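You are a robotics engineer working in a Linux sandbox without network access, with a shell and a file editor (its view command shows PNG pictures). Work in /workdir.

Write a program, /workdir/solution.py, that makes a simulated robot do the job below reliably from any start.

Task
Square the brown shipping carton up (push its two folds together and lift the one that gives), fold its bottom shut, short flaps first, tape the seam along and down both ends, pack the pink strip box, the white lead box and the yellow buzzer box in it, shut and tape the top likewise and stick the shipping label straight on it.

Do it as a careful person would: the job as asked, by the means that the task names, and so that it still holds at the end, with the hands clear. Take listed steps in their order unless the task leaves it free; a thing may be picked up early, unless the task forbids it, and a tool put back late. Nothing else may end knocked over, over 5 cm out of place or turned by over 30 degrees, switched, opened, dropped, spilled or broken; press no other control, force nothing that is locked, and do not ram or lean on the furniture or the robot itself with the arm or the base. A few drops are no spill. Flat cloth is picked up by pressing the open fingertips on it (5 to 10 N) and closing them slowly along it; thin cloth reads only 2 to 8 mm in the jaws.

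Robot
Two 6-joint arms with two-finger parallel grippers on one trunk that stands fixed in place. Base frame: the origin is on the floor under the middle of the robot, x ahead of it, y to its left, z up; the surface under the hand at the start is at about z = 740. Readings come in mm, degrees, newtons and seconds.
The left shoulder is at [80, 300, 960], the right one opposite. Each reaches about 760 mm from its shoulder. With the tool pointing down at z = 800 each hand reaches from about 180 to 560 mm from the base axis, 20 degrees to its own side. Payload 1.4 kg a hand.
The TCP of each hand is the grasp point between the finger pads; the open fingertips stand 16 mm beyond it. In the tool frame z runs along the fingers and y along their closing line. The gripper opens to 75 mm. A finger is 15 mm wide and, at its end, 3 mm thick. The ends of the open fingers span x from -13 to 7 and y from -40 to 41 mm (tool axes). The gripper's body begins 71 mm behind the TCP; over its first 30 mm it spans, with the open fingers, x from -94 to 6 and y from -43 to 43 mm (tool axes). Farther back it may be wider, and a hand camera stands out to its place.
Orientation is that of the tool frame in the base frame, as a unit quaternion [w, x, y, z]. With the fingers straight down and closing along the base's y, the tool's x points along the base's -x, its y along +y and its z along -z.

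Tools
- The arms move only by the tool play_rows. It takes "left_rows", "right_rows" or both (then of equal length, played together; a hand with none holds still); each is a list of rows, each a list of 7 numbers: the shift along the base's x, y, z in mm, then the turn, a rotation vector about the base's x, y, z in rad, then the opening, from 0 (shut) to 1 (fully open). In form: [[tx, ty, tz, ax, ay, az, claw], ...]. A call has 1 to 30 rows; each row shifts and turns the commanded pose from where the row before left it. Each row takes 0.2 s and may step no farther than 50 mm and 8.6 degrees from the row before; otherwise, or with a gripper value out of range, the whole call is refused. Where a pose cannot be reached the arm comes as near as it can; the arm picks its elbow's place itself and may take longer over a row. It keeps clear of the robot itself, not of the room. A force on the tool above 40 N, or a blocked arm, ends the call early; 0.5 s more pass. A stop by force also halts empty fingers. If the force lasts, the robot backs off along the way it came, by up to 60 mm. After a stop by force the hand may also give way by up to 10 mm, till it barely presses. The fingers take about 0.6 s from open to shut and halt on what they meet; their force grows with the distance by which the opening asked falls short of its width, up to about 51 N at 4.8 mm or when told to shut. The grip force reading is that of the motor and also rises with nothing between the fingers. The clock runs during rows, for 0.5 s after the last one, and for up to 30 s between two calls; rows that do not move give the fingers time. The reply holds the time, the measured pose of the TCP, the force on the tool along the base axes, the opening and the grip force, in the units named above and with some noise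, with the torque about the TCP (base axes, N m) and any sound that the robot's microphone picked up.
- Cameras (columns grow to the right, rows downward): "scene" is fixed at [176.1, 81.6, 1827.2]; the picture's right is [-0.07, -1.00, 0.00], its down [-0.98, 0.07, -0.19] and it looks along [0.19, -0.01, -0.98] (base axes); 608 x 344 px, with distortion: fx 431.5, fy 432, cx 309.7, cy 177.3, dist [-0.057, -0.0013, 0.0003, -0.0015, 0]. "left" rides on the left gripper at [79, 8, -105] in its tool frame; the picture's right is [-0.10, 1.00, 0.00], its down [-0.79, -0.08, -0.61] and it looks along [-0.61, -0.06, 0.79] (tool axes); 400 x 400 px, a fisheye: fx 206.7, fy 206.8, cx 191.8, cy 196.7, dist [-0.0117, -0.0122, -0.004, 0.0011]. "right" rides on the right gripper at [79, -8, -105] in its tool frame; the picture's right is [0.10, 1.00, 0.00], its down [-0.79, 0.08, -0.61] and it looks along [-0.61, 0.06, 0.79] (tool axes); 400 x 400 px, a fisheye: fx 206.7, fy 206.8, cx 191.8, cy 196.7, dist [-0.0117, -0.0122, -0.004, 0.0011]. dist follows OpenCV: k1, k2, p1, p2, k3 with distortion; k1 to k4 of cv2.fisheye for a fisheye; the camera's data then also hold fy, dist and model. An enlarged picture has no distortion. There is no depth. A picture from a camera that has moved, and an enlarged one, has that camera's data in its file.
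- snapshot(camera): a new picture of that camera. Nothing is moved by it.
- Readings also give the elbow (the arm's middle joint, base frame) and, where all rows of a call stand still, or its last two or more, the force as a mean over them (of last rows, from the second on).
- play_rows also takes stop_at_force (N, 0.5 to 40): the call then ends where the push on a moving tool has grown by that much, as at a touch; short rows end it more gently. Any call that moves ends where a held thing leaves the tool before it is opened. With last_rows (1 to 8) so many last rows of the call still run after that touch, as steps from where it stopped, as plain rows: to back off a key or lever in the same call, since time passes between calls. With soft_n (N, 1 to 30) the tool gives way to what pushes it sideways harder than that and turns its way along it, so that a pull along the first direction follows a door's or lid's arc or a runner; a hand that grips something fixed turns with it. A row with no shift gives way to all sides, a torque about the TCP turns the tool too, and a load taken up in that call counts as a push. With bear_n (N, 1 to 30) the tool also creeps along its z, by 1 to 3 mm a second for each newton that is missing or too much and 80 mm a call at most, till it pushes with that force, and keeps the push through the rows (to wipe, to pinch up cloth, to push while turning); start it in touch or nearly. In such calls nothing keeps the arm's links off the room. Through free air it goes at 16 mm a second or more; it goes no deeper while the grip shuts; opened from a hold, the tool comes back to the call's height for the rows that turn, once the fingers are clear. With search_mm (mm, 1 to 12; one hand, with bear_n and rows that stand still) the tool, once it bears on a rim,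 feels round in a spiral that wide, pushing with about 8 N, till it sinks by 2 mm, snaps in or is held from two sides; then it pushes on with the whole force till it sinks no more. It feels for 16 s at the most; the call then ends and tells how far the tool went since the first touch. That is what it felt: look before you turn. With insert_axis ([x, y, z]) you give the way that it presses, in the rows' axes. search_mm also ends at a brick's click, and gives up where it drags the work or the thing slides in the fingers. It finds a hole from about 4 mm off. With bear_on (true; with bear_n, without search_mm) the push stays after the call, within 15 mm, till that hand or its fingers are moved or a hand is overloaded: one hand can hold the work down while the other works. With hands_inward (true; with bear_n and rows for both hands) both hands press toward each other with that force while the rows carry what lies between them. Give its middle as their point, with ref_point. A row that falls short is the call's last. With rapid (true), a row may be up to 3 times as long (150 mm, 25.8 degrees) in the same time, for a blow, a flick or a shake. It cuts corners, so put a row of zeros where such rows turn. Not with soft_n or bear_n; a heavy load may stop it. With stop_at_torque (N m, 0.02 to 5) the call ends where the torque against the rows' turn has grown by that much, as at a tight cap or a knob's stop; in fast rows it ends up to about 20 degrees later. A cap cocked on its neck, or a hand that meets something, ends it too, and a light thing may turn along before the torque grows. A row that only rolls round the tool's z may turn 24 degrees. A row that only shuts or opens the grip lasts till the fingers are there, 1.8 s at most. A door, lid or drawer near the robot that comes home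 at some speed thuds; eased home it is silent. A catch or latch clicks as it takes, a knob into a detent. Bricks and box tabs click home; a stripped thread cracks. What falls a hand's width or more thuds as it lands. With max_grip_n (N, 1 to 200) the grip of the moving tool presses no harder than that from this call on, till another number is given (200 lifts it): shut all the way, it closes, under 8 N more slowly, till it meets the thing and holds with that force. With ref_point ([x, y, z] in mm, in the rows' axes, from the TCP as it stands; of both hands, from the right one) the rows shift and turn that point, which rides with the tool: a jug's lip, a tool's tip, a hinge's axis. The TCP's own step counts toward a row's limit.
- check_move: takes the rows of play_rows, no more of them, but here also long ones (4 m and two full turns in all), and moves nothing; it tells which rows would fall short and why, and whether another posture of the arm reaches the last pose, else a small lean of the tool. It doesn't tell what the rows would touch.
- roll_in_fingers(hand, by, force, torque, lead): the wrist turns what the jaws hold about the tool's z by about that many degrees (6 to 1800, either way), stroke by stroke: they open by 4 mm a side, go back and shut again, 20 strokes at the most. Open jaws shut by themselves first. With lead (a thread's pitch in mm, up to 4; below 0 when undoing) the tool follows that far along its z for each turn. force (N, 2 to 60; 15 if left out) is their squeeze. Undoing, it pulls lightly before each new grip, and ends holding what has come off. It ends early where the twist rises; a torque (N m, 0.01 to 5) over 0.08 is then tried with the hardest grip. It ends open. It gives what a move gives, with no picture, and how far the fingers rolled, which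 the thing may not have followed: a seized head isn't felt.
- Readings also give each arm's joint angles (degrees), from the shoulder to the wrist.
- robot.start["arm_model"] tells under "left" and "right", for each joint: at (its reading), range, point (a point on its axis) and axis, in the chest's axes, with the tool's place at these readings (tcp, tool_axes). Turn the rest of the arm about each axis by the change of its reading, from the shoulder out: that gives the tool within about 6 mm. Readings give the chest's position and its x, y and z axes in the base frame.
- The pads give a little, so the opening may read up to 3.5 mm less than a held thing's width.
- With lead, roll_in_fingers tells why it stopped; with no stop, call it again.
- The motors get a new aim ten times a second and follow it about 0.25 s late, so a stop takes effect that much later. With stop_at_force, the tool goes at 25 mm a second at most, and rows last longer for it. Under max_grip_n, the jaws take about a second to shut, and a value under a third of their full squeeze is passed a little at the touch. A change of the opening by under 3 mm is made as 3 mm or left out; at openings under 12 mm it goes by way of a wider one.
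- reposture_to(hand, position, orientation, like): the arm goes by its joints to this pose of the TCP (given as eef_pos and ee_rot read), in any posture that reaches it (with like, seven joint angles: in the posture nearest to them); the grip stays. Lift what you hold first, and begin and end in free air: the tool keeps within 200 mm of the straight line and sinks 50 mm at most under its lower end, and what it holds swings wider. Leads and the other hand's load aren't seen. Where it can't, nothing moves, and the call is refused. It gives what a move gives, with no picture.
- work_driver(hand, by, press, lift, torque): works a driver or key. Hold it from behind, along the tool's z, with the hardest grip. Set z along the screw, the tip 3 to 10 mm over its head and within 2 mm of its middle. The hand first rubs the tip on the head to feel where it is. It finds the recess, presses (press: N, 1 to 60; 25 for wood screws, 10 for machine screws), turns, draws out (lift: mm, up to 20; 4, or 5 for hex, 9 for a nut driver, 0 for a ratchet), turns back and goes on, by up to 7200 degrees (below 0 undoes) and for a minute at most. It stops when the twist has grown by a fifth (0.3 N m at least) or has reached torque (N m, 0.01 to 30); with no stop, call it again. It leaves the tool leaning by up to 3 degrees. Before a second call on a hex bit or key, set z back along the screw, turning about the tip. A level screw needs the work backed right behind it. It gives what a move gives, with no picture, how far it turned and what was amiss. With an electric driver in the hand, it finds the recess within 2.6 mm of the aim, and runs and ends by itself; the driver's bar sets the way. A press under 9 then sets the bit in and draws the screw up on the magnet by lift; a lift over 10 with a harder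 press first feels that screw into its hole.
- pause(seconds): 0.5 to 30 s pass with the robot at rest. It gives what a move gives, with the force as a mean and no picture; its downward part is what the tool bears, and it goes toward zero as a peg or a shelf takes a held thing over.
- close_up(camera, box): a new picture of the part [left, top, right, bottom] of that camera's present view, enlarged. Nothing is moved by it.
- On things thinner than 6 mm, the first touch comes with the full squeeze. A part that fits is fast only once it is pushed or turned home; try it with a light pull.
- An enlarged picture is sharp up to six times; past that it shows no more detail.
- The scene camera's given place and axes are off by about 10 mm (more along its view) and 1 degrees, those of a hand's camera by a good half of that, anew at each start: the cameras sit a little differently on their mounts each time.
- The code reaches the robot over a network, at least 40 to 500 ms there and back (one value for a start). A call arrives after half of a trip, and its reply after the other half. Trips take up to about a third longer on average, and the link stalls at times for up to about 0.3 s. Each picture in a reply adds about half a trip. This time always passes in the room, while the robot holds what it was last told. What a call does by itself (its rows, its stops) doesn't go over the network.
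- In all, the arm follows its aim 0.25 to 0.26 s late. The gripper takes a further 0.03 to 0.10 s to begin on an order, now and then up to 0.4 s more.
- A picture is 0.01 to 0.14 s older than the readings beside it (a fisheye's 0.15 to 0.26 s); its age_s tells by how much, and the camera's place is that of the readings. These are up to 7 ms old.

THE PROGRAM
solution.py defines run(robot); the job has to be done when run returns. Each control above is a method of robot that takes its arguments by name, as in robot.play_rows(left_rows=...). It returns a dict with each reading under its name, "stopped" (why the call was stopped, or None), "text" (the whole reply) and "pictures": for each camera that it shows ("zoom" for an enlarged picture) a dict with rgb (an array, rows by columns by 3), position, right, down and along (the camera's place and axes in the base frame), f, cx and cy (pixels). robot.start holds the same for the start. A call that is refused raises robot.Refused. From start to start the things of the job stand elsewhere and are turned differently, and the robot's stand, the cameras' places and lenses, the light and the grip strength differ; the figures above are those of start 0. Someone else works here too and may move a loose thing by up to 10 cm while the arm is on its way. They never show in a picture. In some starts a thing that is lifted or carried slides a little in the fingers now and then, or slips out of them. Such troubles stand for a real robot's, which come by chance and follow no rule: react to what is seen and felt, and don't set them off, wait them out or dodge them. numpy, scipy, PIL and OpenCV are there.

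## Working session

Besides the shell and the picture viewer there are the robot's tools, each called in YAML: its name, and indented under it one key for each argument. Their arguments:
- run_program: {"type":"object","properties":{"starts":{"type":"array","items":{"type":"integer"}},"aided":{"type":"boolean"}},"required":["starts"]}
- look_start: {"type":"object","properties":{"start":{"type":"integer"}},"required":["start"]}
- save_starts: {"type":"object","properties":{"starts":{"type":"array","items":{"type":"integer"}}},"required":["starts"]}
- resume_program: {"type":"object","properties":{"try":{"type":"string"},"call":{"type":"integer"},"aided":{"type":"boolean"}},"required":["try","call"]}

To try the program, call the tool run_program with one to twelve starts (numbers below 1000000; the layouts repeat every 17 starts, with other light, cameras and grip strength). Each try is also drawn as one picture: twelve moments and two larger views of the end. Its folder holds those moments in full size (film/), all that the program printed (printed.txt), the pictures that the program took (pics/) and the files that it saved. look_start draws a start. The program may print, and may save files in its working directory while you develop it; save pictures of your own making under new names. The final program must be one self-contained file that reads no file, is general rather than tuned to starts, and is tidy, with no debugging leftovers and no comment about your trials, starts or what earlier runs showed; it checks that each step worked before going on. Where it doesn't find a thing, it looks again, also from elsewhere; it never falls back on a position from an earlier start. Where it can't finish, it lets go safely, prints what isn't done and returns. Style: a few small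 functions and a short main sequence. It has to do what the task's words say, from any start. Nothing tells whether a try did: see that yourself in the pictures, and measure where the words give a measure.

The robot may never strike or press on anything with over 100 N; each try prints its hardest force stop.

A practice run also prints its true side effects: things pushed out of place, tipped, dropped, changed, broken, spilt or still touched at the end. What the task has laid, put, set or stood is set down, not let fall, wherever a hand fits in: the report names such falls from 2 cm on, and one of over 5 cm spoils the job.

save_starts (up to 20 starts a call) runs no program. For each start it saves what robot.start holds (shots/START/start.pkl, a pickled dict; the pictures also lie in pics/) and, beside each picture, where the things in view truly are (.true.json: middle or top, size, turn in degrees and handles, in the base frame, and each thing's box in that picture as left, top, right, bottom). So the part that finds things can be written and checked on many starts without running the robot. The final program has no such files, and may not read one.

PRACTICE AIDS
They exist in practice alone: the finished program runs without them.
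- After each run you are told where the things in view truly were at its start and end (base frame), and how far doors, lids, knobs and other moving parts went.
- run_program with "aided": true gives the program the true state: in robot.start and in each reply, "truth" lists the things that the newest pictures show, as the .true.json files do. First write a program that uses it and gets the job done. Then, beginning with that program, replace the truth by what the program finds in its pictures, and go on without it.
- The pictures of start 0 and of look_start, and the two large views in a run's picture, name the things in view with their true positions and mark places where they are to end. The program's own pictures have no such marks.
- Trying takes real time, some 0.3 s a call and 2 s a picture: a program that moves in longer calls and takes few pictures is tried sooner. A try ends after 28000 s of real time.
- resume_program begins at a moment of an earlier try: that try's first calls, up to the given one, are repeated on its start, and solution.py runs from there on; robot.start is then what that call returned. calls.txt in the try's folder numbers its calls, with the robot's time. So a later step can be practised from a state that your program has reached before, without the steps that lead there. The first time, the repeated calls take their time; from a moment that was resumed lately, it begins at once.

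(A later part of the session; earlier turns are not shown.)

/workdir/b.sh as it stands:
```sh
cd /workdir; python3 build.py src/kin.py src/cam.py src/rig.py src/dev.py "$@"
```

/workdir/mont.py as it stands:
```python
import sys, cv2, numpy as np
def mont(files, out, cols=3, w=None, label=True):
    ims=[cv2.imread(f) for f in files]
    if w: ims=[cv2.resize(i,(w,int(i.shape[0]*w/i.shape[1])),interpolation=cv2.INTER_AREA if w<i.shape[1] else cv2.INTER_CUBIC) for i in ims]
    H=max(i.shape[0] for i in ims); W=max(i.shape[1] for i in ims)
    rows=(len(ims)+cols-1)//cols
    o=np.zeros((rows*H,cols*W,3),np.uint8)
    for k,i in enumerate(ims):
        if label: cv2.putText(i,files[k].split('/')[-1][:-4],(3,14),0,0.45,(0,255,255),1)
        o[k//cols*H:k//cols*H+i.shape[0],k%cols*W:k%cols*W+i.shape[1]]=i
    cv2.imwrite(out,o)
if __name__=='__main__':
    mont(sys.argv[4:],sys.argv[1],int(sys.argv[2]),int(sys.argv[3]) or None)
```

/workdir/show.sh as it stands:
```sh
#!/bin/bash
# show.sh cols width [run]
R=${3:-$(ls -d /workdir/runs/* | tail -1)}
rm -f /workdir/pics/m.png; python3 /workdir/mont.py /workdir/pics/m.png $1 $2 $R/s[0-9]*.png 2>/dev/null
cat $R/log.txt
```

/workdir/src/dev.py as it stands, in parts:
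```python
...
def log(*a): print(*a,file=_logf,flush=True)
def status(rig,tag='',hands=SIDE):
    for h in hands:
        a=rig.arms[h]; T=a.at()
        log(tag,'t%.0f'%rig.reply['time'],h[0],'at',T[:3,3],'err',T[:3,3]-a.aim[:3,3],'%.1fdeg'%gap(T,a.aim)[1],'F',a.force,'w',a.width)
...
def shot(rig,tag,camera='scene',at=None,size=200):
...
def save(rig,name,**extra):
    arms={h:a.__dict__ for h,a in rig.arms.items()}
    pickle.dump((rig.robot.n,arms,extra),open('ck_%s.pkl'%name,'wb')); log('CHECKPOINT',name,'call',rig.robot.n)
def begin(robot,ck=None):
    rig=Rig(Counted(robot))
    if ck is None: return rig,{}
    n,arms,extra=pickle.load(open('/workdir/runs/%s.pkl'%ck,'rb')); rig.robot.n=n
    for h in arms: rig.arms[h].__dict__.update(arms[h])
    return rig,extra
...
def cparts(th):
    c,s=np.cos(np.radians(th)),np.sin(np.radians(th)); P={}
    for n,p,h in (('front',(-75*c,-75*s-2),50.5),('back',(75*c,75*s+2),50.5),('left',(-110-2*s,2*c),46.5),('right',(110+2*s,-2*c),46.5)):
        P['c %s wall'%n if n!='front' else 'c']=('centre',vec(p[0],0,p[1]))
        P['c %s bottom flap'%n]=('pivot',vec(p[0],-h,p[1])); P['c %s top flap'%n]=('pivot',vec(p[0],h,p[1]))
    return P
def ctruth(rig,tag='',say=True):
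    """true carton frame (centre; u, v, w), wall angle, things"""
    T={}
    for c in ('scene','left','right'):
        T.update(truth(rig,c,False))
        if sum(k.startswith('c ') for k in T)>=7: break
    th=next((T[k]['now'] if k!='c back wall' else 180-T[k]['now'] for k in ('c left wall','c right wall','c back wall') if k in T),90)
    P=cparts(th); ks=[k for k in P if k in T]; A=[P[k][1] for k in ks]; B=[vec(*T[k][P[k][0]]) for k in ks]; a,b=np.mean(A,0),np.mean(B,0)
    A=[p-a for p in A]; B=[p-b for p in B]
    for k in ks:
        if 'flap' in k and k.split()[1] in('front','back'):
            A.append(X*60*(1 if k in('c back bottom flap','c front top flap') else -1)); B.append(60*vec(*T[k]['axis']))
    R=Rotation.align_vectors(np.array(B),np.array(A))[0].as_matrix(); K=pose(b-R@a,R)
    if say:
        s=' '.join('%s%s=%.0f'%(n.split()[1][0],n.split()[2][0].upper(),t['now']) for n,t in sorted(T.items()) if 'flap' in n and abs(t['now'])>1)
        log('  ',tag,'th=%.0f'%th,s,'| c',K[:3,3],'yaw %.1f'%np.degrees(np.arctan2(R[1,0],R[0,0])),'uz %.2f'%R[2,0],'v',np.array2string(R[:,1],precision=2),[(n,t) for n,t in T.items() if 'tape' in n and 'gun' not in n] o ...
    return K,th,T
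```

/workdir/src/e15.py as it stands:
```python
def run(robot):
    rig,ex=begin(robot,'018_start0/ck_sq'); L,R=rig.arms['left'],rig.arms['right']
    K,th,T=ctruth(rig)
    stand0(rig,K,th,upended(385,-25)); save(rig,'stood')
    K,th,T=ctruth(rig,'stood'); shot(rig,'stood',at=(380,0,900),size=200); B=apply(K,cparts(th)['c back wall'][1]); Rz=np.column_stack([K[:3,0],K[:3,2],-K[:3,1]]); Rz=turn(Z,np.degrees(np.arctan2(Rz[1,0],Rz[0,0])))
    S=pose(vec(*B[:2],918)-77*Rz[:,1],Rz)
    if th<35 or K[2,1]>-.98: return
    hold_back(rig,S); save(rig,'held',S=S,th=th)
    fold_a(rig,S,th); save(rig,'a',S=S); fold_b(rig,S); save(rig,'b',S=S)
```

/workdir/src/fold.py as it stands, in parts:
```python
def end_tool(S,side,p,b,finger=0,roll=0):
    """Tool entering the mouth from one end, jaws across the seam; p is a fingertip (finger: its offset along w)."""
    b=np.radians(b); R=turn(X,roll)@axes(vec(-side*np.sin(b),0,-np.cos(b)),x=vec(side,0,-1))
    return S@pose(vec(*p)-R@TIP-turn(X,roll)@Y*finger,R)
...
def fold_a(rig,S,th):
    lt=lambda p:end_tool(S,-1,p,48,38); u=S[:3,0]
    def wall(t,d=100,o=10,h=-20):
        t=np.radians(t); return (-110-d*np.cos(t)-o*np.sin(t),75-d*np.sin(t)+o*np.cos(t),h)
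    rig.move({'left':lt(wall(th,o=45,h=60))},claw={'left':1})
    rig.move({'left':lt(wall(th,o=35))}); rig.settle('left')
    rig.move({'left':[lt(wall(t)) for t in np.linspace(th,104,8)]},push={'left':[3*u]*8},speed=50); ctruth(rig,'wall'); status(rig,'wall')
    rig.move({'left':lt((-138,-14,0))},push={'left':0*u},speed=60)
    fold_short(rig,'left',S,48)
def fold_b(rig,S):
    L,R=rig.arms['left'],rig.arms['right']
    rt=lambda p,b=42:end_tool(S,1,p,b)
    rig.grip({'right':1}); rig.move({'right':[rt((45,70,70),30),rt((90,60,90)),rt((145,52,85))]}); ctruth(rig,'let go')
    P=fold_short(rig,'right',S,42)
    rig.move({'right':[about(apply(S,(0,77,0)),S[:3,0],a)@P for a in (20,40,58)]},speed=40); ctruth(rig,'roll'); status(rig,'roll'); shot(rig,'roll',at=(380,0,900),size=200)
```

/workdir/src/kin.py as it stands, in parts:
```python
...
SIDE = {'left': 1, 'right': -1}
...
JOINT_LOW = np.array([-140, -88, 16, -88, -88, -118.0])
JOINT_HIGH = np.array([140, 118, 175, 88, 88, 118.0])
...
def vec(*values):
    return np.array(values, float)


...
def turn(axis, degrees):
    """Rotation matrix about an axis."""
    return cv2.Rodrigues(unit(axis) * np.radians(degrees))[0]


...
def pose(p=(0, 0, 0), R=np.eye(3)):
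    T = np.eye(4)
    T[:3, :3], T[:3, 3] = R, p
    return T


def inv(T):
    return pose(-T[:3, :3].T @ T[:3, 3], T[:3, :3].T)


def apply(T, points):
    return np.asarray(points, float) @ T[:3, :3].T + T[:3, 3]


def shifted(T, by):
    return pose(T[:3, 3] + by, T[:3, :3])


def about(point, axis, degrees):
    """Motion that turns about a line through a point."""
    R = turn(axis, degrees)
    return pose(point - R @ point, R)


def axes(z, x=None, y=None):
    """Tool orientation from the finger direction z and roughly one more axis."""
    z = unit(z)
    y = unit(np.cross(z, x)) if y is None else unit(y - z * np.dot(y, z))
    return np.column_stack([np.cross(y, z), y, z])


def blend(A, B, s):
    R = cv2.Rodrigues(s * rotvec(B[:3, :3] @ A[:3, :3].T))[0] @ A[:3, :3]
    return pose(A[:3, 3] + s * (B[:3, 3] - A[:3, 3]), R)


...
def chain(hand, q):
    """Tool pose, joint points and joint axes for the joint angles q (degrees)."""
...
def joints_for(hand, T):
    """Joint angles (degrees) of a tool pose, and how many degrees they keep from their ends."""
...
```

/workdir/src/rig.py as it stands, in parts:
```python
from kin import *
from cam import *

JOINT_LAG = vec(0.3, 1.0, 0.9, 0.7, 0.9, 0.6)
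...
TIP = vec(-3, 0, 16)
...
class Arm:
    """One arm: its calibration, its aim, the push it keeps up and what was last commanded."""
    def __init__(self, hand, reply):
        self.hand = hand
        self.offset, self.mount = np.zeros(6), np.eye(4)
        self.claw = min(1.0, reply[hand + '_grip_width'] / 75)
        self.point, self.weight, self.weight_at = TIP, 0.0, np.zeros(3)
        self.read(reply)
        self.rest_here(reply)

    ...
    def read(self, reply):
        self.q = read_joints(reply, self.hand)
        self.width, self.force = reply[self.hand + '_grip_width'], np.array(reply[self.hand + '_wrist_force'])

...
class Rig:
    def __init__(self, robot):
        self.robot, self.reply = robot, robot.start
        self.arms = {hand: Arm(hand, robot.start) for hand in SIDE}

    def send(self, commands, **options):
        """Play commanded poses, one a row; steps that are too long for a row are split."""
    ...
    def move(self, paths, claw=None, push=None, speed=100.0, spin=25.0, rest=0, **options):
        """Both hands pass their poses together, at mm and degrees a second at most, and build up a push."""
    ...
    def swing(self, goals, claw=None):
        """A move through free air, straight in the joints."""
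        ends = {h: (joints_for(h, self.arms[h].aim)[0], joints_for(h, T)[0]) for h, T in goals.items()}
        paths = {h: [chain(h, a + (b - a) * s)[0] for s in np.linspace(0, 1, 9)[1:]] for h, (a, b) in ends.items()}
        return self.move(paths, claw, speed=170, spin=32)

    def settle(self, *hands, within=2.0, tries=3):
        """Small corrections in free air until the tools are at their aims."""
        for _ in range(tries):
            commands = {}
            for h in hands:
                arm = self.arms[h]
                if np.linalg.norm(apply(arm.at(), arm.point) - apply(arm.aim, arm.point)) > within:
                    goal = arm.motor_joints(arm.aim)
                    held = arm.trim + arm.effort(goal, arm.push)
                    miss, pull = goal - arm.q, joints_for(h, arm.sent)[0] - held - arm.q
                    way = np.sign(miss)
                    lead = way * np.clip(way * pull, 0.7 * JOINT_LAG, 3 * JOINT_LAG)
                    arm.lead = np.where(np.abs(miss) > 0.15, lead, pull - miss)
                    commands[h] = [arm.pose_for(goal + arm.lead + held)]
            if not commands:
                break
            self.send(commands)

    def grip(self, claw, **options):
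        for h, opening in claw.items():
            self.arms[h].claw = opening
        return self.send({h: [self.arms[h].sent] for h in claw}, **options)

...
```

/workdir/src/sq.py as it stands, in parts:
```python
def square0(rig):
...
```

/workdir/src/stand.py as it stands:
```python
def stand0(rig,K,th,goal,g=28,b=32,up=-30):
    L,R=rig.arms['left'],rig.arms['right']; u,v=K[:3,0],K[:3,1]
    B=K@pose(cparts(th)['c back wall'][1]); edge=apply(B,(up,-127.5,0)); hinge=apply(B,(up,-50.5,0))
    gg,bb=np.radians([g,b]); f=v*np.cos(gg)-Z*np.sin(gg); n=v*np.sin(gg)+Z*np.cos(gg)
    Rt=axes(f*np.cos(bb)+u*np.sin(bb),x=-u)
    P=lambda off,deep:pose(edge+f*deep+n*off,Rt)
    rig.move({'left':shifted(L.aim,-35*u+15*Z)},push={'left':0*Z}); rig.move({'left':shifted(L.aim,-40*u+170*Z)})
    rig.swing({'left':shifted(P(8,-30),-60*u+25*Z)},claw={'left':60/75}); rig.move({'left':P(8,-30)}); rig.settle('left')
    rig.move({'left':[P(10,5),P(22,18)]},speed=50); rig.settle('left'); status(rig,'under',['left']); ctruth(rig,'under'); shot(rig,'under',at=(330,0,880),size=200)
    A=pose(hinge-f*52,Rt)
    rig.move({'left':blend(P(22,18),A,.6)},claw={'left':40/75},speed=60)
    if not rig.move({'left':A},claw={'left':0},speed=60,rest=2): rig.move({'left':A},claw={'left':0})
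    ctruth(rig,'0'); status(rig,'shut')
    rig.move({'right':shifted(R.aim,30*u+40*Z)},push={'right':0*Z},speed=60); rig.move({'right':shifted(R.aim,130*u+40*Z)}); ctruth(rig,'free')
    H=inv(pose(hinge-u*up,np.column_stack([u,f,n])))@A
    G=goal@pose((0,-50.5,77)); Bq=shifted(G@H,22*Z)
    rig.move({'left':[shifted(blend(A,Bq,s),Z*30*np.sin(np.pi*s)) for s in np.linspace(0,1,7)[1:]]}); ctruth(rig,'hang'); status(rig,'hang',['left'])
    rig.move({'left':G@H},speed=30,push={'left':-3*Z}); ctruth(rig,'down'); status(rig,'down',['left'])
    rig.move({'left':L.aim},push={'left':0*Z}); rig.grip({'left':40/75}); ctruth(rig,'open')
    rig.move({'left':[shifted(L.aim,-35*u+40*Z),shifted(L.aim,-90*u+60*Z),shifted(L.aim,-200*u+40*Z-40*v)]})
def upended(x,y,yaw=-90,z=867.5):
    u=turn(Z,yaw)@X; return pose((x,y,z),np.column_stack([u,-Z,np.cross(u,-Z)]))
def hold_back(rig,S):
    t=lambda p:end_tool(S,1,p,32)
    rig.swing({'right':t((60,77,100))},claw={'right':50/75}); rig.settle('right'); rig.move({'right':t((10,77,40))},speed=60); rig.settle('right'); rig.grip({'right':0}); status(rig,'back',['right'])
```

View /workdir/pics/m.png

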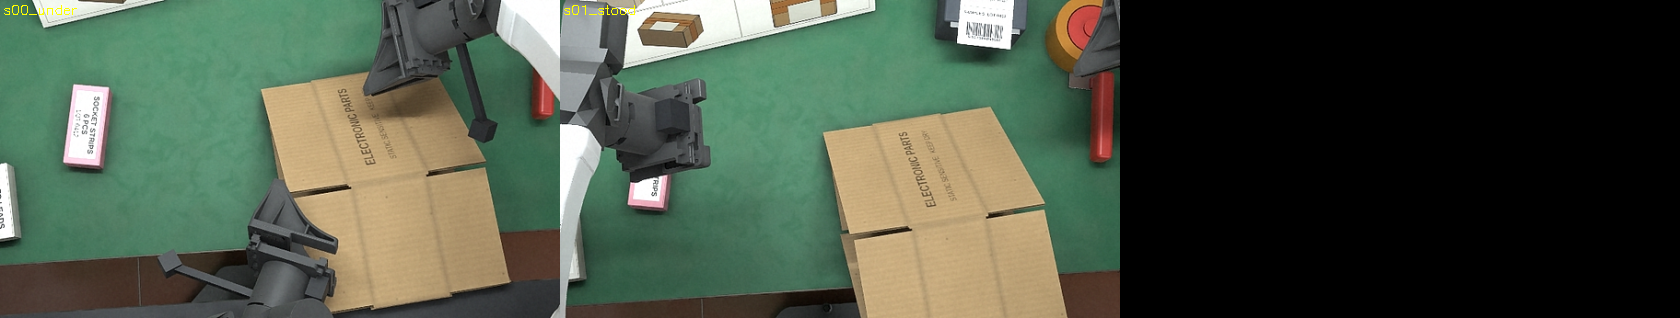

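```bash
cd /workdir && cat > src/plan.py <<'E'
from kin import *

TABLE = 740.0
FIXED = [(pose((0, 0, TABLE - 200)), (2000, 2000, 200)), (pose((0, 0, 672)), (160, 430, 200)),
         (pose((60, 300, 900)), (62, 62, 85)), (pose((60, -300, 900)), (62, 62, 85))]


def balls(hand, q, width, held=()):
    """Spheres (x, y, z, radius) that cover the hand, the forearm and what the hand holds."""
    T, points, _ = chain(hand, q)
    finger = [(-3, 2, 9, 8), (-7, 6, -12, 13), (-10, 12, -38, 17), (-38, 10, -45, 15), (-10, 24, -72, 20), (-72, 16, -72, 20)]
    own = [(x, s * (y + width / 2), z, r) for x, y, z, r in finger for s in (1, -1)]
    own += [(-20, 0, -98, 36), (-66, 0, -98, 34), (79, 8 * SIDE[hand], -105, 22), (38, 0, -118, 14), (-44, 0, -135, 36)]
    own = np.array(own + list(held), float)
    own[:, :3] = apply(T, own[:, :3])
    arm = [np.r_[points[4], 40]] + [np.r_[points[3] + s * (points[2] - points[3]), 40] for s in (0, 0.25, 0.5, 0.75, 1)]
    return np.vstack([own, arm])


def clearance(spheres, blocks, others=None):
    """Least distance of spheres from blocks (pose, half sizes) and from other spheres."""
    least = np.inf
    for T, half in blocks:
        d = np.abs((spheres[:, :3] - T[:3, 3]) @ T[:3, :3]) - half
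        least = min(least, (np.linalg.norm(d.clip(0), axis=1) + d.max(1).clip(None, 0) - spheres[:, 3]).min())
    if others is not None:
        apart = np.linalg.norm(spheres[:, None, :3] - others[:, :3], axis=2) - spheres[:, 3:] - others[:, 3]
        least = min(least, apart.min() - 10)
    return least


def plan_path(start, goal, shape, room, want=22.0):
    """Joint angles from start to goal that keep shape(q) clear by room(spheres), with as few bends as needed."""
    ends = [(shape(q), room(shape(q))) for q in (start, goal)]

    def steps(a, b):
        return np.linspace(a, b, int(np.abs(b - a).max() / 3) + 2)[1:]

    def slack(way, floor):
        least = 0.0
        for q in way[np.argsort(np.arange(len(way)) * 0.618 % 1)]:
            s = shape(q)
            need = min([want] + [free - 2 + 0.12 * np.abs(s - end).max() for end, free in ends])
            least = min(least, room(s) - need)
            if least <= floor:
                break
        return least
    random = np.random.default_rng(0)
    high = vec((start[0] + goal[0]) / 2, -5, 80, 50, 0, (start[5] + goal[5]) / 2)
    best, score = None, -np.inf
    for k in range(500):
        shares = [(), (0.5,), (0.15, 0.85)][min(k, 1 + k % 2)]
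        lift, wide = random.uniform(0, min(1, 0.15 + k / 60)), min(35, 4 + k / 6)
        vias = [start + s * (goal - start) for s in shares]
        vias = [np.clip(q + lift * (high - q) + random.normal(0, wide, 6) * (1, .6, .8, 1, 1, 1), JOINT_LOW + 6, JOINT_HIGH - 6) for q in vias]
        corners = [start] + vias + [goal]
        way = np.vstack([steps(a, b) for a, b in zip(corners, corners[1:])])
        free = slack(way, score)
        if free > score:
            best, score = way, free
        if score >= 0:
            break
    return best, score
E
python3 - <<'E'
s=open('src/rig.py').read()
s=s.replace("from cam import *","from cam import *\nfrom plan import *")
s=s.replace("self.point, self.weight, self.weight_at = TIP, 0.0, np.zeros(3)","self.point, self.weight, self.weight_at, self.held = TIP, 0.0, np.zeros(3), ()")
s=s.replace("        self.arms = {hand: Arm(hand, robot.start) for hand in SIDE}\n","        self.arms = {hand: Arm(hand, robot.start) for hand in SIDE}\n        self.blocks = {}\n")
s=s.replace("    def settle(self",'''    def room(self, hand, skip=()):
        """A function that tells how far spheres of this arm keep from everything known."""
        other = self.arms['left' if hand == 'right' else 'right']
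        others = balls(other.hand, joints_for(other.hand, other.aim)[0], other.width, other.held)
        blocks = FIXED + [b for name, b in self.blocks.items() if name not in skip]
        return lambda spheres: clearance(spheres, blocks, others)

    def travel(self, hand, goal, claw=None, speed=170, spin=35):
        """A planned move through free air."""
        arm = self.arms[hand]
        width = max(arm.width, 75 * (claw or 0))
        way, free = plan_path(joints_for(hand, arm.aim)[0], joints_for(hand, goal)[0], lambda q: balls(hand, q, width, arm.held), self.room(hand))
        if free < 0:
            log('TIGHT', hand, free, goal[:3, 3])
        return self.move({hand: [chain(hand, q)[0] for q in way]}, None if claw is None else {hand: claw}, speed=speed, spin=spin)

    def settle(self''')
open('src/rig.py','w').write(s)
s=open('build.py').read(); print(s)
s=s.replace('kin|rig','kin|plan|rig'); open('build.py','w').write(s)
s=open('b.sh').read().replace('src/cam.py','src/cam.py src/plan.py'); open('b.sh','w').write(s)
s=open('src/dev.py').read()
s=s.replace("    return K,th,T\n","    note(rig,K,th,T); return K,th,T\n")
s+='''def note(rig,K,th,T):
    c,s=np.cos(np.radians(th)),np.sin(np.radians(th)); hv=128
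    rig.blocks['carton']=(K,(114+75*abs(c),hv,75*s+4))
    for k,t in T.items():
        if 'box' in k or 'feeder' in k: rig.blocks[k]=(pose(t['centre'],turn(Z,t['yaw'])),vec(*t.get('size',(120,118,75)))/2)
    rig.blocks.setdefault('leaflet',(pose((760,100,900)),(130,260,170)))
'''
open('src/dev.py','w').write(s)
s=open('src/stand.py').read()
s=s.replace("rig.move({'left':shifted(L.aim,-40*u+170*Z)})","rig.move({'left':shifted(L.aim,-10*u+60*Z)})")
s=s.replace("rig.swing({'left':shifted(P(8,-30),-60*u+25*Z)},claw={'left':60/75}); rig.move({'left':P(8,-30)})","rig.travel('left',P(8,-34),60/75)")
s=s.replace("rig.swing({'right':t((60,77,100))},claw={'right':50/75})","rig.travel('right',t((55,77,100)),50/75)")
s=s.replace("rig.move({'right':shifted(R.aim,130*u+40*Z)})","rig.move({'right':shifted(R.aim,130*u-40*v)})")
open('src/stand.py','w').write(s)
s=open('src/fold.py').read()
s=s.replace("rig.move({'left':lt(wall(th,o=45,h=60))},claw={'left':1})","rig.travel('left',lt(wall(th,o=60,h=40)),1)")
open('src/fold.py','w').write(s)
E
./b.sh src/stand.py src/fold.py src/e15.py
```

```text
import sys,re
out=''
for f in sys.argv[1:]:
    t=open(f).read()
    t=re.sub(r'^from (kin|rig|cam|dev|see|job|geo) import \*\n','',t,flags=re.M)
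    out+=t+'\n\n'
open('/workdir/solution.py','w').write(out)
compile(out,'solution.py','exec')
```

resume_program:
  try: "018_start0"
  call: 20
  aided: true

```text
start 0: the program ran to its end; ended at 66 s after 29 calls; force stops 0; side effects: none; picture: runs/045_start0/film.png
truly, at the start (base frame, mm): pink strip box middle [420.0, 270.0, 758.0], turned 171.0 degrees; brown shipping carton inside top [348.0, 84.0, 818.0], turned -87.0 degrees; white lead box middle [317.0, 406.0, 759.0], turned -175.0 degrees; yellow buzzer box middle [477.0, 471.0, 757.0], turned 65.0 degrees; shipping label middle [613.0, -229.0, 815.0], turned -101.0 degrees; brown shipping carton back bottom flap middle [311.0, -68.0, 751.0], turned to 0.0 degrees (shut 90.0, open 0.0); brown shipping carton front bottom flap middle [303.0, 81.0, 742.0], turned to 0.0 degrees (shut 90.0, open 0.0); brown shipping carton left bottom flap middle [306.0, 117.0, 748.0], turned to 0.0 degrees (shut 90.0, open 0.0); brown shipping carton back wall middle [400.0, -64.0, 751.0], turned to 178.0 degrees (shut 90.0, open 0.0); brown shipping carton left wall middle [390.0, 121.0, 748.0], turned to 2.0 degrees (shut 90.0, open 0.0); brown shipping carton back top flap middle [489.0, -59.0, 751.0], turned to 0.0 degrees (shut 90.0, open 0.0); brown shipping carton front top flap middle [481.0, 91.0, 742.0], turned to 0.0 degrees (shut 90.0, open 0.0); brown shipping carton left top flap middle [475.0, 126.0, 748.0], turned to 0.0 degrees (shut 90.0, open 0.0)
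truly, at the end (base frame, mm): brown shipping carton middle [418.0, 119.0, 742.0], turned -93.0 degrees; pink strip box middle [420.0, 270.0, 758.0], turned 171.0 degrees; brown shipping carton inside top [374.0, 121.0, 818.0], turned -93.0 degrees; white lead box middle [317.0, 406.0, 759.0], turned -175.0 degrees; yellow buzzer box middle [477.0, 471.0, 757.0], turned 65.0 degrees; shipping label middle [613.0, -229.0, 815.0], turned -101.0 degrees; brown shipping carton left wall middle [420.0, 162.0, 778.0], turned to 25.5 degrees (shut 90.0, open 0.0); brown shipping carton left bottom flap middle [335.0, 166.0, 778.0], turned to 0.1 degrees (shut 90.0, open 0.0); red tape gun middle [542.0, -391.0, 769.0], turned -10.0 degrees; brown shipping carton left top flap middle [505.0, 158.0, 778.0], turned to 0.1 degrees (shut 90.0, open 0.0); brown shipping carton right wall middle [410.0, -60.0, 774.0], turned to 25.5 degrees (shut 90.0, open 0.0); brown shipping carton front bottom flap middle [330.0, 123.0, 742.0], turned to 0.2 degrees (shut 90.0, open 0.0); label feeder middle [638.0, -234.0, 777.0], turned -101.0 degrees; brown shipping carton right top flap middle [495.0, -63.0, 774.0], turned to 0.2 degrees (shut 90.0, open 0.0); brown shipping carton right bottom flap middle [326.0, -56.0, 774.0], turned to 0.1 degrees (shut 90.0, open 0.0); brown shipping carton back wall middle [412.0, -16.0, 810.0], turned to 154.5 degrees (shut 90.0, open 0.0)
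truly, parts that move: brown shipping carton back bottom flap turns from 90 (shut) to 0 (open) degrees: 0 at the start, 0 to 0 on the way, 0 at the end; brown shipping carton front bottom flap turns from 90 (shut) to 0 (open) degrees: 0 at the start, 0 to 0.2 on the way, 0.2 at the end; brown shipping carton left bottom flap turns from 90 (shut) to 0 (open) degrees: 0 at the start, 0 to 0.1 on the way, 0.1 at the end; brown shipping carton back wall turns from 90 (shut) to 0 (open) degrees: 178 at the start, 93.4 to 178 on the way, 154.5 at the end; brown shipping carton left wall turns from 90 (shut) to 0 (open) degrees: 2 at the start, 2 to 86.6 on the way, 25.5 at the end; brown shipping carton back top flap turns from 90 (shut) to 0 (open) degrees: 0 at the start, 0 to 0 on the way, 0 at the end; brown shipping carton front top flap turns from 90 (shut) to 0 (open) degrees: 0 at the start, 0 to 0.4 on the way, 0.4 at the end; brown shipping carton left top flap turns from 90 (shut) to 0 (open) degrees: 0 at the start, 0 to 0.1 on the way, 0.1 at the end
```

```bash
cd /workdir && ./show.sh 3 560 | cut -c1-200
```

```text
    th=87  | c [390.7   5.  819.5] yaw -83.0 uz -0.01 v [ 0.99  0.12 -0.  ] 
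under t48 l at [286.8  16.2 907.5] err [-0.4 -1.  -0.2] 0.5deg F [-0.6 -0.4 -2.9] w 60.0
   under th=26  | c [415.1  51.4 776. ] yaw -92.4 uz -0.00 v [ 1.   -0.04  0.  ] 
   0 th=26  | c [415.1  51.4 776. ] yaw -92.4 uz -0.00 v [ 1.   -0.04  0.  ] 
shut t51 l at [291.1  16.2 922.1] err [-0.9 -1.6  1. ] 0.7deg F [-1.2 -0.7 -3.5] w 0.0
shut t51 r at [ 401.6 -121.6  900. ] err [-5.7 10.   0.1] 2.0deg F [ 2.4 -0.6  0.7] w 12.2
   free th=26  | c [415.1  51.4 776. ] yaw -92.4 uz -0.00 v [ 1.   -0.04  0.  ] 
   hang th=26  | c [415.3  51.5 776. ] yaw -92.5 uz -0.00 v [ 1.   -0.04  0.  ] 
hang t58 l at [467.1   2.7 996.3] err [ 4.8 -2.6  4.1] 1.7deg F [-0.7 -0.6  0.2] w 0.0
   down th=26  | c [415.3  51.5 776. ] yaw -92.5 uz -0.00 v [ 1.   -0.04  0.  ] 
down t60 l at [454.8   9.8 955.3] err [ -7.5   4.5 -14.9] 3.1deg F [ 5.7 -3.1  1.8] w 0.0
   open th=26  | c [415.3  51.5 776. ] yaw -92.5 uz -0.00 v [ 1.   -0.04  0.  ] 
CHECKPOINT stood call 47
   stood th=26  | c [415.2  51.3 776. ] yaw -92.5 uz -0.00 v [ 1.   -0.04  0.  ] 
```

View /workdir/pics/m.png

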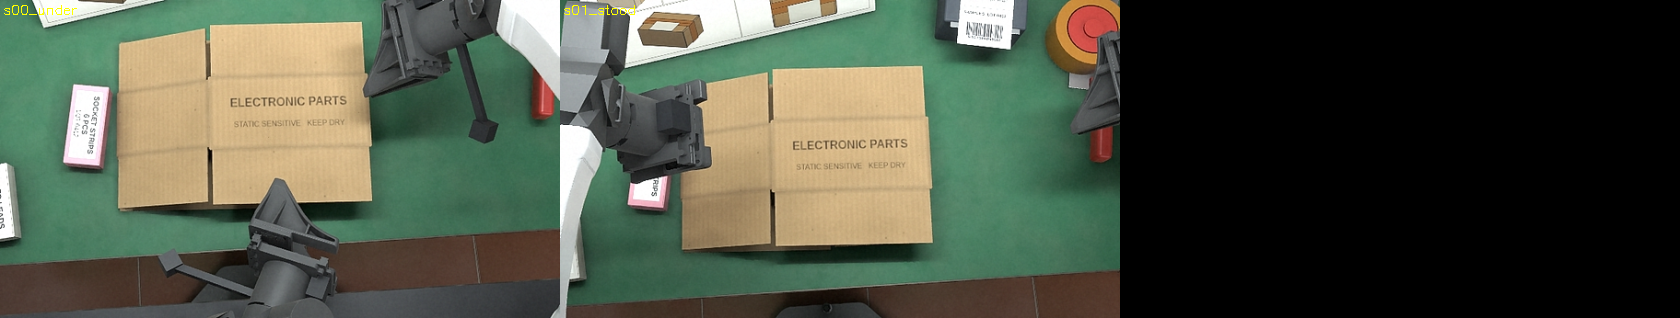

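```bash
cd /workdir && sed -n '/^def run/,$p' runs/018_start0/solution.py | cut -c1-260 | head -24; head -14 runs/018_start0/log.txt | cut -c1-200
```

```text
def run(robot):
    rig,_=begin(robot); C=square0(rig); L,R=rig.arms['left'],rig.arms['right']; u,v=C[:3,0],C[:3,1]
    save(rig,'sq',C=C)
    P=lambda *a:apply(C,a)
    rig.move({'right':R.aim,'left':L.aim},push={'right':-1*u-6*Z,'left':0*u})
    l=lambda p,k=0.3:tool(P(*p),-Z+k*v+0.3*u,x=-v)
    rig.move({'left':[shifted(L.aim,-25*u+20*Z),shifted(L.aim,-30*u+200*Z),l((-20,-95,185))]}); ang(rig,'free')
    def fl(a,r=45):
        a=np.radians(a); return l((-20,-50.5-r*np.cos(a)-8*np.sin(a),154-r*np.sin(a)+6*np.cos(a)),0.3+0.5*a/1.57)
    for top in (45,90,115):
        rig.move({'left':[fl(a) for a in np.arange(0,top+1,5)]},speed=50); ang(rig,'at %d'%top); status(rig,'',['left'])
        rig.move({'left':[fl(a) for a in np.arange(top,-11,-5)]},speed=50); ang(rig,'released'); robot.pause(seconds=10); ang(rig,'10s')
    shot(rig,'end',at=P(0,0,80),size=200)


   T: Kbf=0 Ktf=0 Kw=178 fbf=0 ftf=0 lbf=0 ltf=0 lw=2 {'c inside': ([354.0, 2.0, 818.0], -85.0, None)}
touch t19 l at [387.4 128.  753.8] err [2.7 0.7 0.7] 0.3deg F [-1.9  0.8  2.8] w 0.0
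touch t19 r at [ 422.2 -275.9  759.4] err [ 3.  -8.8  5.1] 1.0deg F [ 4.1 -5.6  4.3] w 12.4
STOP stopped in row 3 (right hand): the force on the tool passed its limit at 40 N (the readings are from after the stop); the commanded pose is now the measured one ['stops so far: 1, the hardest at 
   squared lW=87   
CHECKPOINT sq call 21
   free lW=86 rW=86   
   at 45 bB=24 lW=84   
 t39 l at [290.7  20.1 887.8] err [-7.9 -0.8  9.1] 1.8deg F [-2.2  1.9  7.8] w 0.0
   released bB=9 lW=84   
   10s bB=9 lW=84   
   at 90 bB=60 lW=82 rB=-8   
 t54 l at [307.5  24.2 861.2] err [-18.5   1.5   1.8] 4.4deg F [-7.3  2.   9.6] w 0.0
   released bB=29 lW=83 rB=-2   
```

```bash
cd /workdir && cat > src/e15.py <<'E'
def run(robot):
    rig,ex=begin(robot); L,R=rig.arms['left'],rig.arms['right']
    C=square0(rig); u=C[:3,0]; status(rig,'sq')
    rig.move({'right':R.aim,'left':L.aim},push={'right':-1*u-6*Z,'left':0*u}); save(rig,'sq')
    K,th,T=ctruth(rig)
    stand0(rig,K,th,upended(385,-25)); save(rig,'stood')
    K,th,T=ctruth(rig,'stood'); shot(rig,'stood',at=(380,0,900),size=200); B=apply(K,cparts(th)['c back wall'][1]); Rz=np.column_stack([K[:3,0],K[:3,2],-K[:3,1]]); Rz=turn(Z,np.degrees(np.arctan2(Rz[1,0],Rz[0,0])))
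    S=pose(vec(*B[:2],918)-77*Rz[:,1],Rz)
    if th<35 or K[2,1]>-.98: return
    hold_back(rig,S); save(rig,'held',S=S,th=th)
    fold_a(rig,S,th); save(rig,'a',S=S); fold_b(rig,S); save(rig,'b',S=S)
E
./b.sh src/sq.py src/stand.py src/fold.py src/e15.py
```

```text
(no output)
```

run_program:
  starts: [0]
  aided: true

```text
start 0: the program ran to its end; ended at 66 s after 50 calls; force stops 0; side effects: none; picture: runs/046_start0/film.png
truly, at the start (base frame, mm): pink strip box middle [420.0, 270.0, 758.0], turned 171.0 degrees; brown shipping carton inside top [348.0, 84.0, 818.0], turned -87.0 degrees; white lead box middle [317.0, 406.0, 759.0], turned -175.0 degrees; yellow buzzer box middle [477.0, 471.0, 757.0], turned 65.0 degrees; shipping label middle [613.0, -229.0, 815.0], turned -101.0 degrees; brown shipping carton back bottom flap middle [311.0, -68.0, 751.0], turned to 0.0 degrees (shut 90.0, open 0.0); brown shipping carton front bottom flap middle [303.0, 81.0, 742.0], turned to 0.0 degrees (shut 90.0, open 0.0); brown shipping carton left bottom flap middle [306.0, 117.0, 748.0], turned to 0.0 degrees (shut 90.0, open 0.0); brown shipping carton back wall middle [400.0, -64.0, 751.0], turned to 178.0 degrees (shut 90.0, open 0.0); brown shipping carton left wall middle [390.0, 121.0, 748.0], turned to 2.0 degrees (shut 90.0, open 0.0); brown shipping carton back top flap middle [489.0, -59.0, 751.0], turned to 0.0 degrees (shut 90.0, open 0.0); brown shipping carton front top flap middle [481.0, 91.0, 742.0], turned to 0.0 degrees (shut 90.0, open 0.0); brown shipping carton left top flap middle [475.0, 126.0, 748.0], turned to 0.0 degrees (shut 90.0, open 0.0)
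truly, at the end (base frame, mm): brown shipping carton middle [451.0, 115.0, 866.0], turned -91.0 degrees; pink strip box middle [420.0, 270.0, 758.0], turned 171.0 degrees; brown shipping carton inside top [527.0, 113.0, 911.0], turned -91.0 degrees; white lead box middle [317.0, 406.0, 759.0], turned -175.0 degrees; yellow buzzer box middle [477.0, 471.0, 757.0], turned 65.0 degrees; shipping label middle [613.0, -229.0, 815.0], turned -101.0 degrees; brown shipping carton front bottom flap middle [451.0, 115.0, 955.0], turned to 0.2 degrees (shut 90.0, open 0.0); brown shipping carton left bottom flap middle [496.0, 162.0, 951.0], turned to 0.0 degrees (shut 90.0, open 0.0); brown shipping carton left wall middle [496.0, 162.0, 866.0], turned to 32.5 degrees (shut 90.0, open 0.0); brown shipping carton right bottom flap middle [487.0, -60.0, 951.0], turned to -0.0 degrees (shut 90.0, open 0.0); red tape gun middle [542.0, -391.0, 769.0], turned -10.0 degrees; brown shipping carton right wall middle [487.0, -60.0, 866.0], turned to 32.5 degrees (shut 90.0, open 0.0); brown shipping carton left top flap middle [496.0, 162.0, 782.0], turned to -1.2 degrees (shut 90.0, open 0.0); brown shipping carton front top flap middle [452.0, 115.0, 778.0], turned to 1.5 degrees (shut 90.0, open 0.0); brown shipping carton back bottom flap middle [535.0, -13.0, 955.0], turned to -5.1 degrees (shut 90.0, open 0.0); label feeder middle [638.0, -234.0, 777.0], turned -101.0 degrees
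truly, parts that move: brown shipping carton back bottom flap turns from 90 (shut) to 0 (open) degrees: 0 at the start, -13.6 to 0 on the way, -5.1 at the end; brown shipping carton front bottom flap turns from 90 (shut) to 0 (open) degrees: 0 at the start, 0 to 0.2 on the way, 0.2 at the end; brown shipping carton left bottom flap turns from 90 (shut) to 0 (open) degrees: 0 at the start, 0 to 0 on the way, 0 at the end; brown shipping carton back wall turns from 90 (shut) to 0 (open) degrees: 178 at the start, 92.3 to 178 on the way, 150.2 at the end; brown shipping carton left wall turns from 90 (shut) to 0 (open) degrees: 2 at the start, 2 to 87.7 on the way, 32.5 at the end; brown shipping carton back top flap turns from 90 (shut) to 0 (open) degrees: 0 at the start, 0 to 0.1 on the way, 0.1 at the end; brown shipping carton front top flap turns from 90 (shut) to 0 (open) degrees: 0 at the start, 0 to 4.3 on the way, 1.5 at the end; brown shipping carton left top flap turns from 90 (shut) to 0 (open) degrees: 0 at the start, -1.2 to 0 on the way, -1.2 at the end
```

```bash
cd /workdir && ./show.sh 3 560 | cut -c1-200
```

```text
   T: Kbf=0 Ktf=0 Kw=178 fbf=0 ftf=0 lbf=0 ltf=0 lw=2 {'c inside': ([355.0, 3.0, 818.0], -84.0, None)}
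touch t18 l at [387.3 130.6 754.9] err [3.8 1.8 1.8] 0.5deg F [-2.7  1.1  1.6] w 0.0
touch t18 r at [ 426.7 -273.2  759.1] err [ 1.8 -8.3  4.8] 0.8deg F [ 4.6 -5.5  3.6] w 12.4
   squared lW=88   
sq t30 l at [388.2 125.9 752.2] err [ 4.8 -4.  -0.9] 0.9deg F [-2.3  3.1  4. ] w 0.0
sq t30 r at [ 409.2 -121.   902.3] err [-1.4  8.6  2.5] 2.0deg F [ 5.  -1.7  1.7] w 12.4
CHECKPOINT sq call 21
    th=87  | c [398.8   7.8 819.5] yaw -83.3 uz -0.01 v [0.99 0.12 0.  ] 
under t50 l at [296.2  20.5 907.4] err [ 1.  -1.  -0.3] 0.4deg F [ 0.8 -2.2 -2.9] w 60.4
   under th=86  | c [398.6   7.2 818.5] yaw -83.3 uz -0.00 v [ 0.99  0.12 -0.  ] 
   0 th=50 bB=-14 | c [384.   40.6 823.9] yaw -85.9 uz 0.00 v [ 0.97  0.07 -0.23] 
shut t52 l at [299.   17.9 923.2] err [-1.  -4.2  2.1] 1.5deg F [-0.6 -0.1 -2.8] w 2.6
shut t52 r at [ 407.7 -131.4  891. ] err [-3.  -1.7 -8.8] 1.9deg F [-1.5 -0.5  0.8] w 12.2
   free th=49 bB=-14 | c [383.7  40.5 824.1] yaw -86.1 uz 0.00 v [ 0.97  0.07 -0.23] 
   hang th=28 bB=-11 fT=2 | c [454.2  32.1 882.3] yaw -89.5 uz 0.06 v [ 0.29 -0.06 -0.96] 
hang t59 l at [478.2   6.4 993.1] err [15.9  1.1  1. ] 3.9deg F [-5.8  3.  -1.9] w 2.6
   down th=17 bB=-2 fT=4 | c [448.5  42.4 867.6] yaw -90.4 uz 0.00 v [ 0.11 -0.   -0.99] 
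down t61 l at [472.2   0.9 986.4] err [ 9.9 -4.4 16.3] 4.7deg F [ 4.5 -4.1  9.5] w 2.6
   open th=30 bB=-5 fT=2 | c [455.2  48.8 871.7] yaw -90.8 uz -0.00 v [ 0.21 -0.   -0.98] 
CHECKPOINT stood call 48
   stood th=32 bB=-5 fT=2 lT=-1 | c [491.6  50.9 866.3] yaw -91.4 uz -0.00 v [ 0. -0. -1.] 
```

View /workdir/pics/m.png

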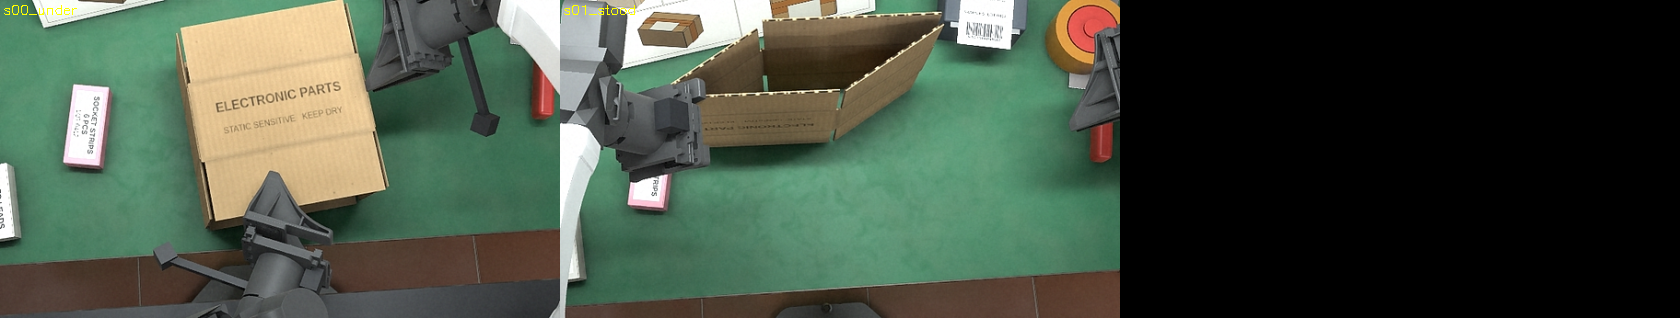

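```bash
cd /workdir && cat > src/stand.py <<'E'
def stand0(rig,K,th,S,g=28,b=38,up=-50):
    L,R=rig.arms['left'],rig.arms['right']; u,v=K[:3,0],K[:3,1]
    B=K@pose(cparts(th)['c back wall'][1]); edge=apply(B,(up,-127.5,0)); far=apply(K,cparts(th)['c'][1]+(0,127.5,-2))
    gg,bb=np.radians([g,b]); f=v*np.cos(gg)-Z*np.sin(gg); n=v*np.sin(gg)+Z*np.cos(gg)
    Rt=axes(f*np.cos(bb)+u*np.sin(bb),x=-u)
    P=lambda tilt,off,deep=22:pose(apply(about(far,u,-tilt),edge)+f*deep+n*off,Rt)
    rig.move({'left':shifted(L.aim,-35*u+15*Z)},push={'left':0*Z}); rig.move({'left':shifted(L.aim,-10*u+60*Z)})
    rig.travel('left',shifted(P(0,8,-30),-25*u),60/75); rig.settle('left')
    rig.move({'left':[shifted(P(0,10,0),-12*u),P(0,22)]},speed=50); rig.settle('left'); status(rig,'under',['left']); ctruth(rig,'under')
    rig.move({'left':P(1,11)},claw={'left':26/75},speed=60); ctruth(rig,'26')
    goals={'left':[P(8,6),P(16,2),P(24,0)],'right':[shifted(R.aim,30*u+40*Z),shifted(R.aim,70*u+50*Z)]}
    if not rig.move(goals,claw={'left':0},push={'right':0*Z},speed=160): rig.move({h:p[-1] for h,p in goals.items()},claw={'left':0})
    ctruth(rig,'0'); status(rig,'shut'); shot(rig,'shut',at=(380,0,880),size=200)
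    rig.move({'right':shifted(R.aim,90*u-40*v-20*Z),'left':shifted(L.aim,25*Z)}); ctruth(rig,'free')
    A=L.aim; Bq=S@pose((up,77,77-22+8),axes((np.sin(bb),0,-np.cos(bb)),x=-X))
    rig.move({'left':[shifted(blend(A,Bq,s),Z*48*np.sin(np.pi*s)) for s in np.linspace(0,1,7)[1:]]}); rig.settle('left'); ctruth(rig,'hang'); status(rig,'hang',['left'])
def hold_back(rig,S,lift=0):
    t=lambda p:end_tool(S,1,p,40)
    rig.travel('right',t((105,77,100+lift)),50/75); rig.settle('right'); rig.move({'right':t((52,77,42+lift))},speed=60); rig.settle('right'); rig.grip({'right':0}); status(rig,'back',['right'])
E
cat > src/e15.py <<'E'
def run(robot):
    rig,ex=begin(robot,'046_start0/ck_sq'); L,R=rig.arms['left'],rig.arms['right']
    K,th,T=ctruth(rig); S=pose((385,-25,918),turn(Z,-90)); u=S[:3,0]
    stand0(rig,K,th,S); save(rig,'stood')
    hold_back(rig,S,8); ctruth(rig,'both'); shot(rig,'both',at=(380,0,900),size=200)
    rig.grip({'left':40/75}); rig.move({'left':[shifted(L.aim,-35*u+40*Z),shifted(L.aim,-90*u+60*Z),shifted(L.aim,-160*u+50*Z)]})
    K,th,T=ctruth(rig,'handed'); B=apply(K,cparts(th)['c back wall'][1]); log('back',apply(inv(S),B))
    S=shifted(S,u*apply(inv(S),B)[0])
    if th<20 or K[2,1]>-.97: return
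    save(rig,'held',S=S,th=th)
    fold_a(rig,S,th); save(rig,'a',S=S); fold_b(rig,S); save(rig,'b',S=S)
E
python3 - <<'E'
s=open('/workdir/src/fold.py').read()
s=s.replace("ctruth(rig,'wall'); status(rig,'wall')","rig.move({'right':shifted(rig.arms['right'].aim,-9*Z)}); rig.settle('right'); ctruth(rig,'wall'); status(rig,'wall')")
s=s.replace("rt((45,70,70),30),rt((90,60,90))","rt((75,70,70)),rt((105,60,88))")
open('/workdir/src/fold.py','w').write(s)
E
./b.sh src/stand.py src/fold.py src/e15.py
```

```text
(no output)
```

resume_program:
  try: "046_start0"
  call: 21
  aided: true

```text
start 0: the program ran to its end; ended at 128 s after 93 calls; force stops 0; side effects: ship carton front bottom is still touched; ship carton right bottom is still touched; picture: runs/047_start0/film.png
truly, at the start (base frame, mm): pink strip box middle [420.0, 270.0, 758.0], turned 171.0 degrees; brown shipping carton inside top [348.0, 84.0, 818.0], turned -87.0 degrees; white lead box middle [317.0, 406.0, 759.0], turned -175.0 degrees; yellow buzzer box middle [477.0, 471.0, 757.0], turned 65.0 degrees; shipping label middle [613.0, -229.0, 815.0], turned -101.0 degrees; brown shipping carton back bottom flap middle [311.0, -68.0, 751.0], turned to 0.0 degrees (shut 90.0, open 0.0); brown shipping carton front bottom flap middle [303.0, 81.0, 742.0], turned to 0.0 degrees (shut 90.0, open 0.0); brown shipping carton left bottom flap middle [306.0, 117.0, 748.0], turned to 0.0 degrees (shut 90.0, open 0.0); brown shipping carton back wall middle [400.0, -64.0, 751.0], turned to 178.0 degrees (shut 90.0, open 0.0); brown shipping carton left wall middle [390.0, 121.0, 748.0], turned to 2.0 degrees (shut 90.0, open 0.0); brown shipping carton back top flap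 middle [489.0, -59.0, 751.0], turned to 0.0 degrees (shut 90.0, open 0.0); brown shipping carton front top flap middle [481.0, 91.0, 742.0], turned to 0.0 degrees (shut 90.0, open 0.0); brown shipping carton left top flap middle [475.0, 126.0, 748.0], turned to 0.0 degrees (shut 90.0, open 0.0)
truly, at the end (base frame, mm): brown shipping carton middle [297.0, -22.0, 865.0], turned -88.0 degrees; pink strip box middle [420.0, 270.0, 758.0], turned 171.0 degrees; brown shipping carton inside top [373.0, -19.0, 911.0], turned -88.0 degrees; white lead box middle [317.0, 406.0, 759.0], turned -175.0 degrees; yellow buzzer box middle [477.0, 471.0, 757.0], turned 65.0 degrees; shipping label middle [613.0, -229.0, 815.0], turned -101.0 degrees; brown shipping carton front bottom flap middle [296.0, -22.0, 954.0], turned to 0.1 degrees (shut 90.0, open 0.0); brown shipping carton left bottom flap middle [373.0, 75.0, 933.0], turned to 57.6 degrees (shut 90.0, open 0.0); brown shipping carton left wall middle [367.0, 107.0, 866.0], turned to 100.4 degrees (shut 90.0, open 0.0); brown shipping carton right bottom flap middle [374.0, -109.0, 950.0], turned to 12.7 degrees (shut 90.0, open 0.0); brown shipping carton back bottom flap middle [455.0, 12.0, 954.0], turned to -13.3 degrees (shut 90.0, open 0.0); brown shipping carton right wall middle [377.0, -117.0, 866.0], turned to 100.4 degrees (shut 90.0, open 0.0); brown shipping carton back wall middle [446.0, 12.0, 866.0], turned to 79.6 degrees (shut 90.0, open 0.0); brown shipping carton front top flap middle [304.0, -22.0, 777.0], turned to 9.8 degrees (shut 90.0, open 0.0); brown shipping carton left top flap middle [367.0, 107.0, 781.0], turned to -1.3 degrees (shut 90.0, open 0.0); brown shipping carton back top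 flap middle [448.0, 12.0, 778.0], turned to -2.0 degrees (shut 90.0, open 0.0)
truly, parts that move: brown shipping carton back bottom flap turns from 90 (shut) to 0 (open) degrees: 0 at the start, -15.5 to 0.3 on the way, -13.3 at the end; brown shipping carton front bottom flap turns from 90 (shut) to 0 (open) degrees: 0 at the start, -2.3 to 1.1 on the way, 0.1 at the end; brown shipping carton left bottom flap turns from 90 (shut) to 0 (open) degrees: 0 at the start, 0 to 86.4 on the way, 57.6 at the end; brown shipping carton back wall turns from 90 (shut) to 0 (open) degrees: 178 at the start, 78.8 to 178 on the way, 79.6 at the end; brown shipping carton left wall turns from 90 (shut) to 0 (open) degrees: 2 at the start, 2 to 101.2 on the way, 100.4 at the end; brown shipping carton back top flap turns from 90 (shut) to 0 (open) degrees: 0 at the start, -2.1 to 2.1 on the way, -2 at the end; brown shipping carton front top flap turns from 90 (shut) to 0 (open) degrees: 0 at the start, 0 to 9.9 on the way, 9.8 at the end; brown shipping carton left top flap turns from 90 (shut) to 0 (open) degrees: 0 at the start, -1.4 to 0 on the way, -1.3 at the end
```

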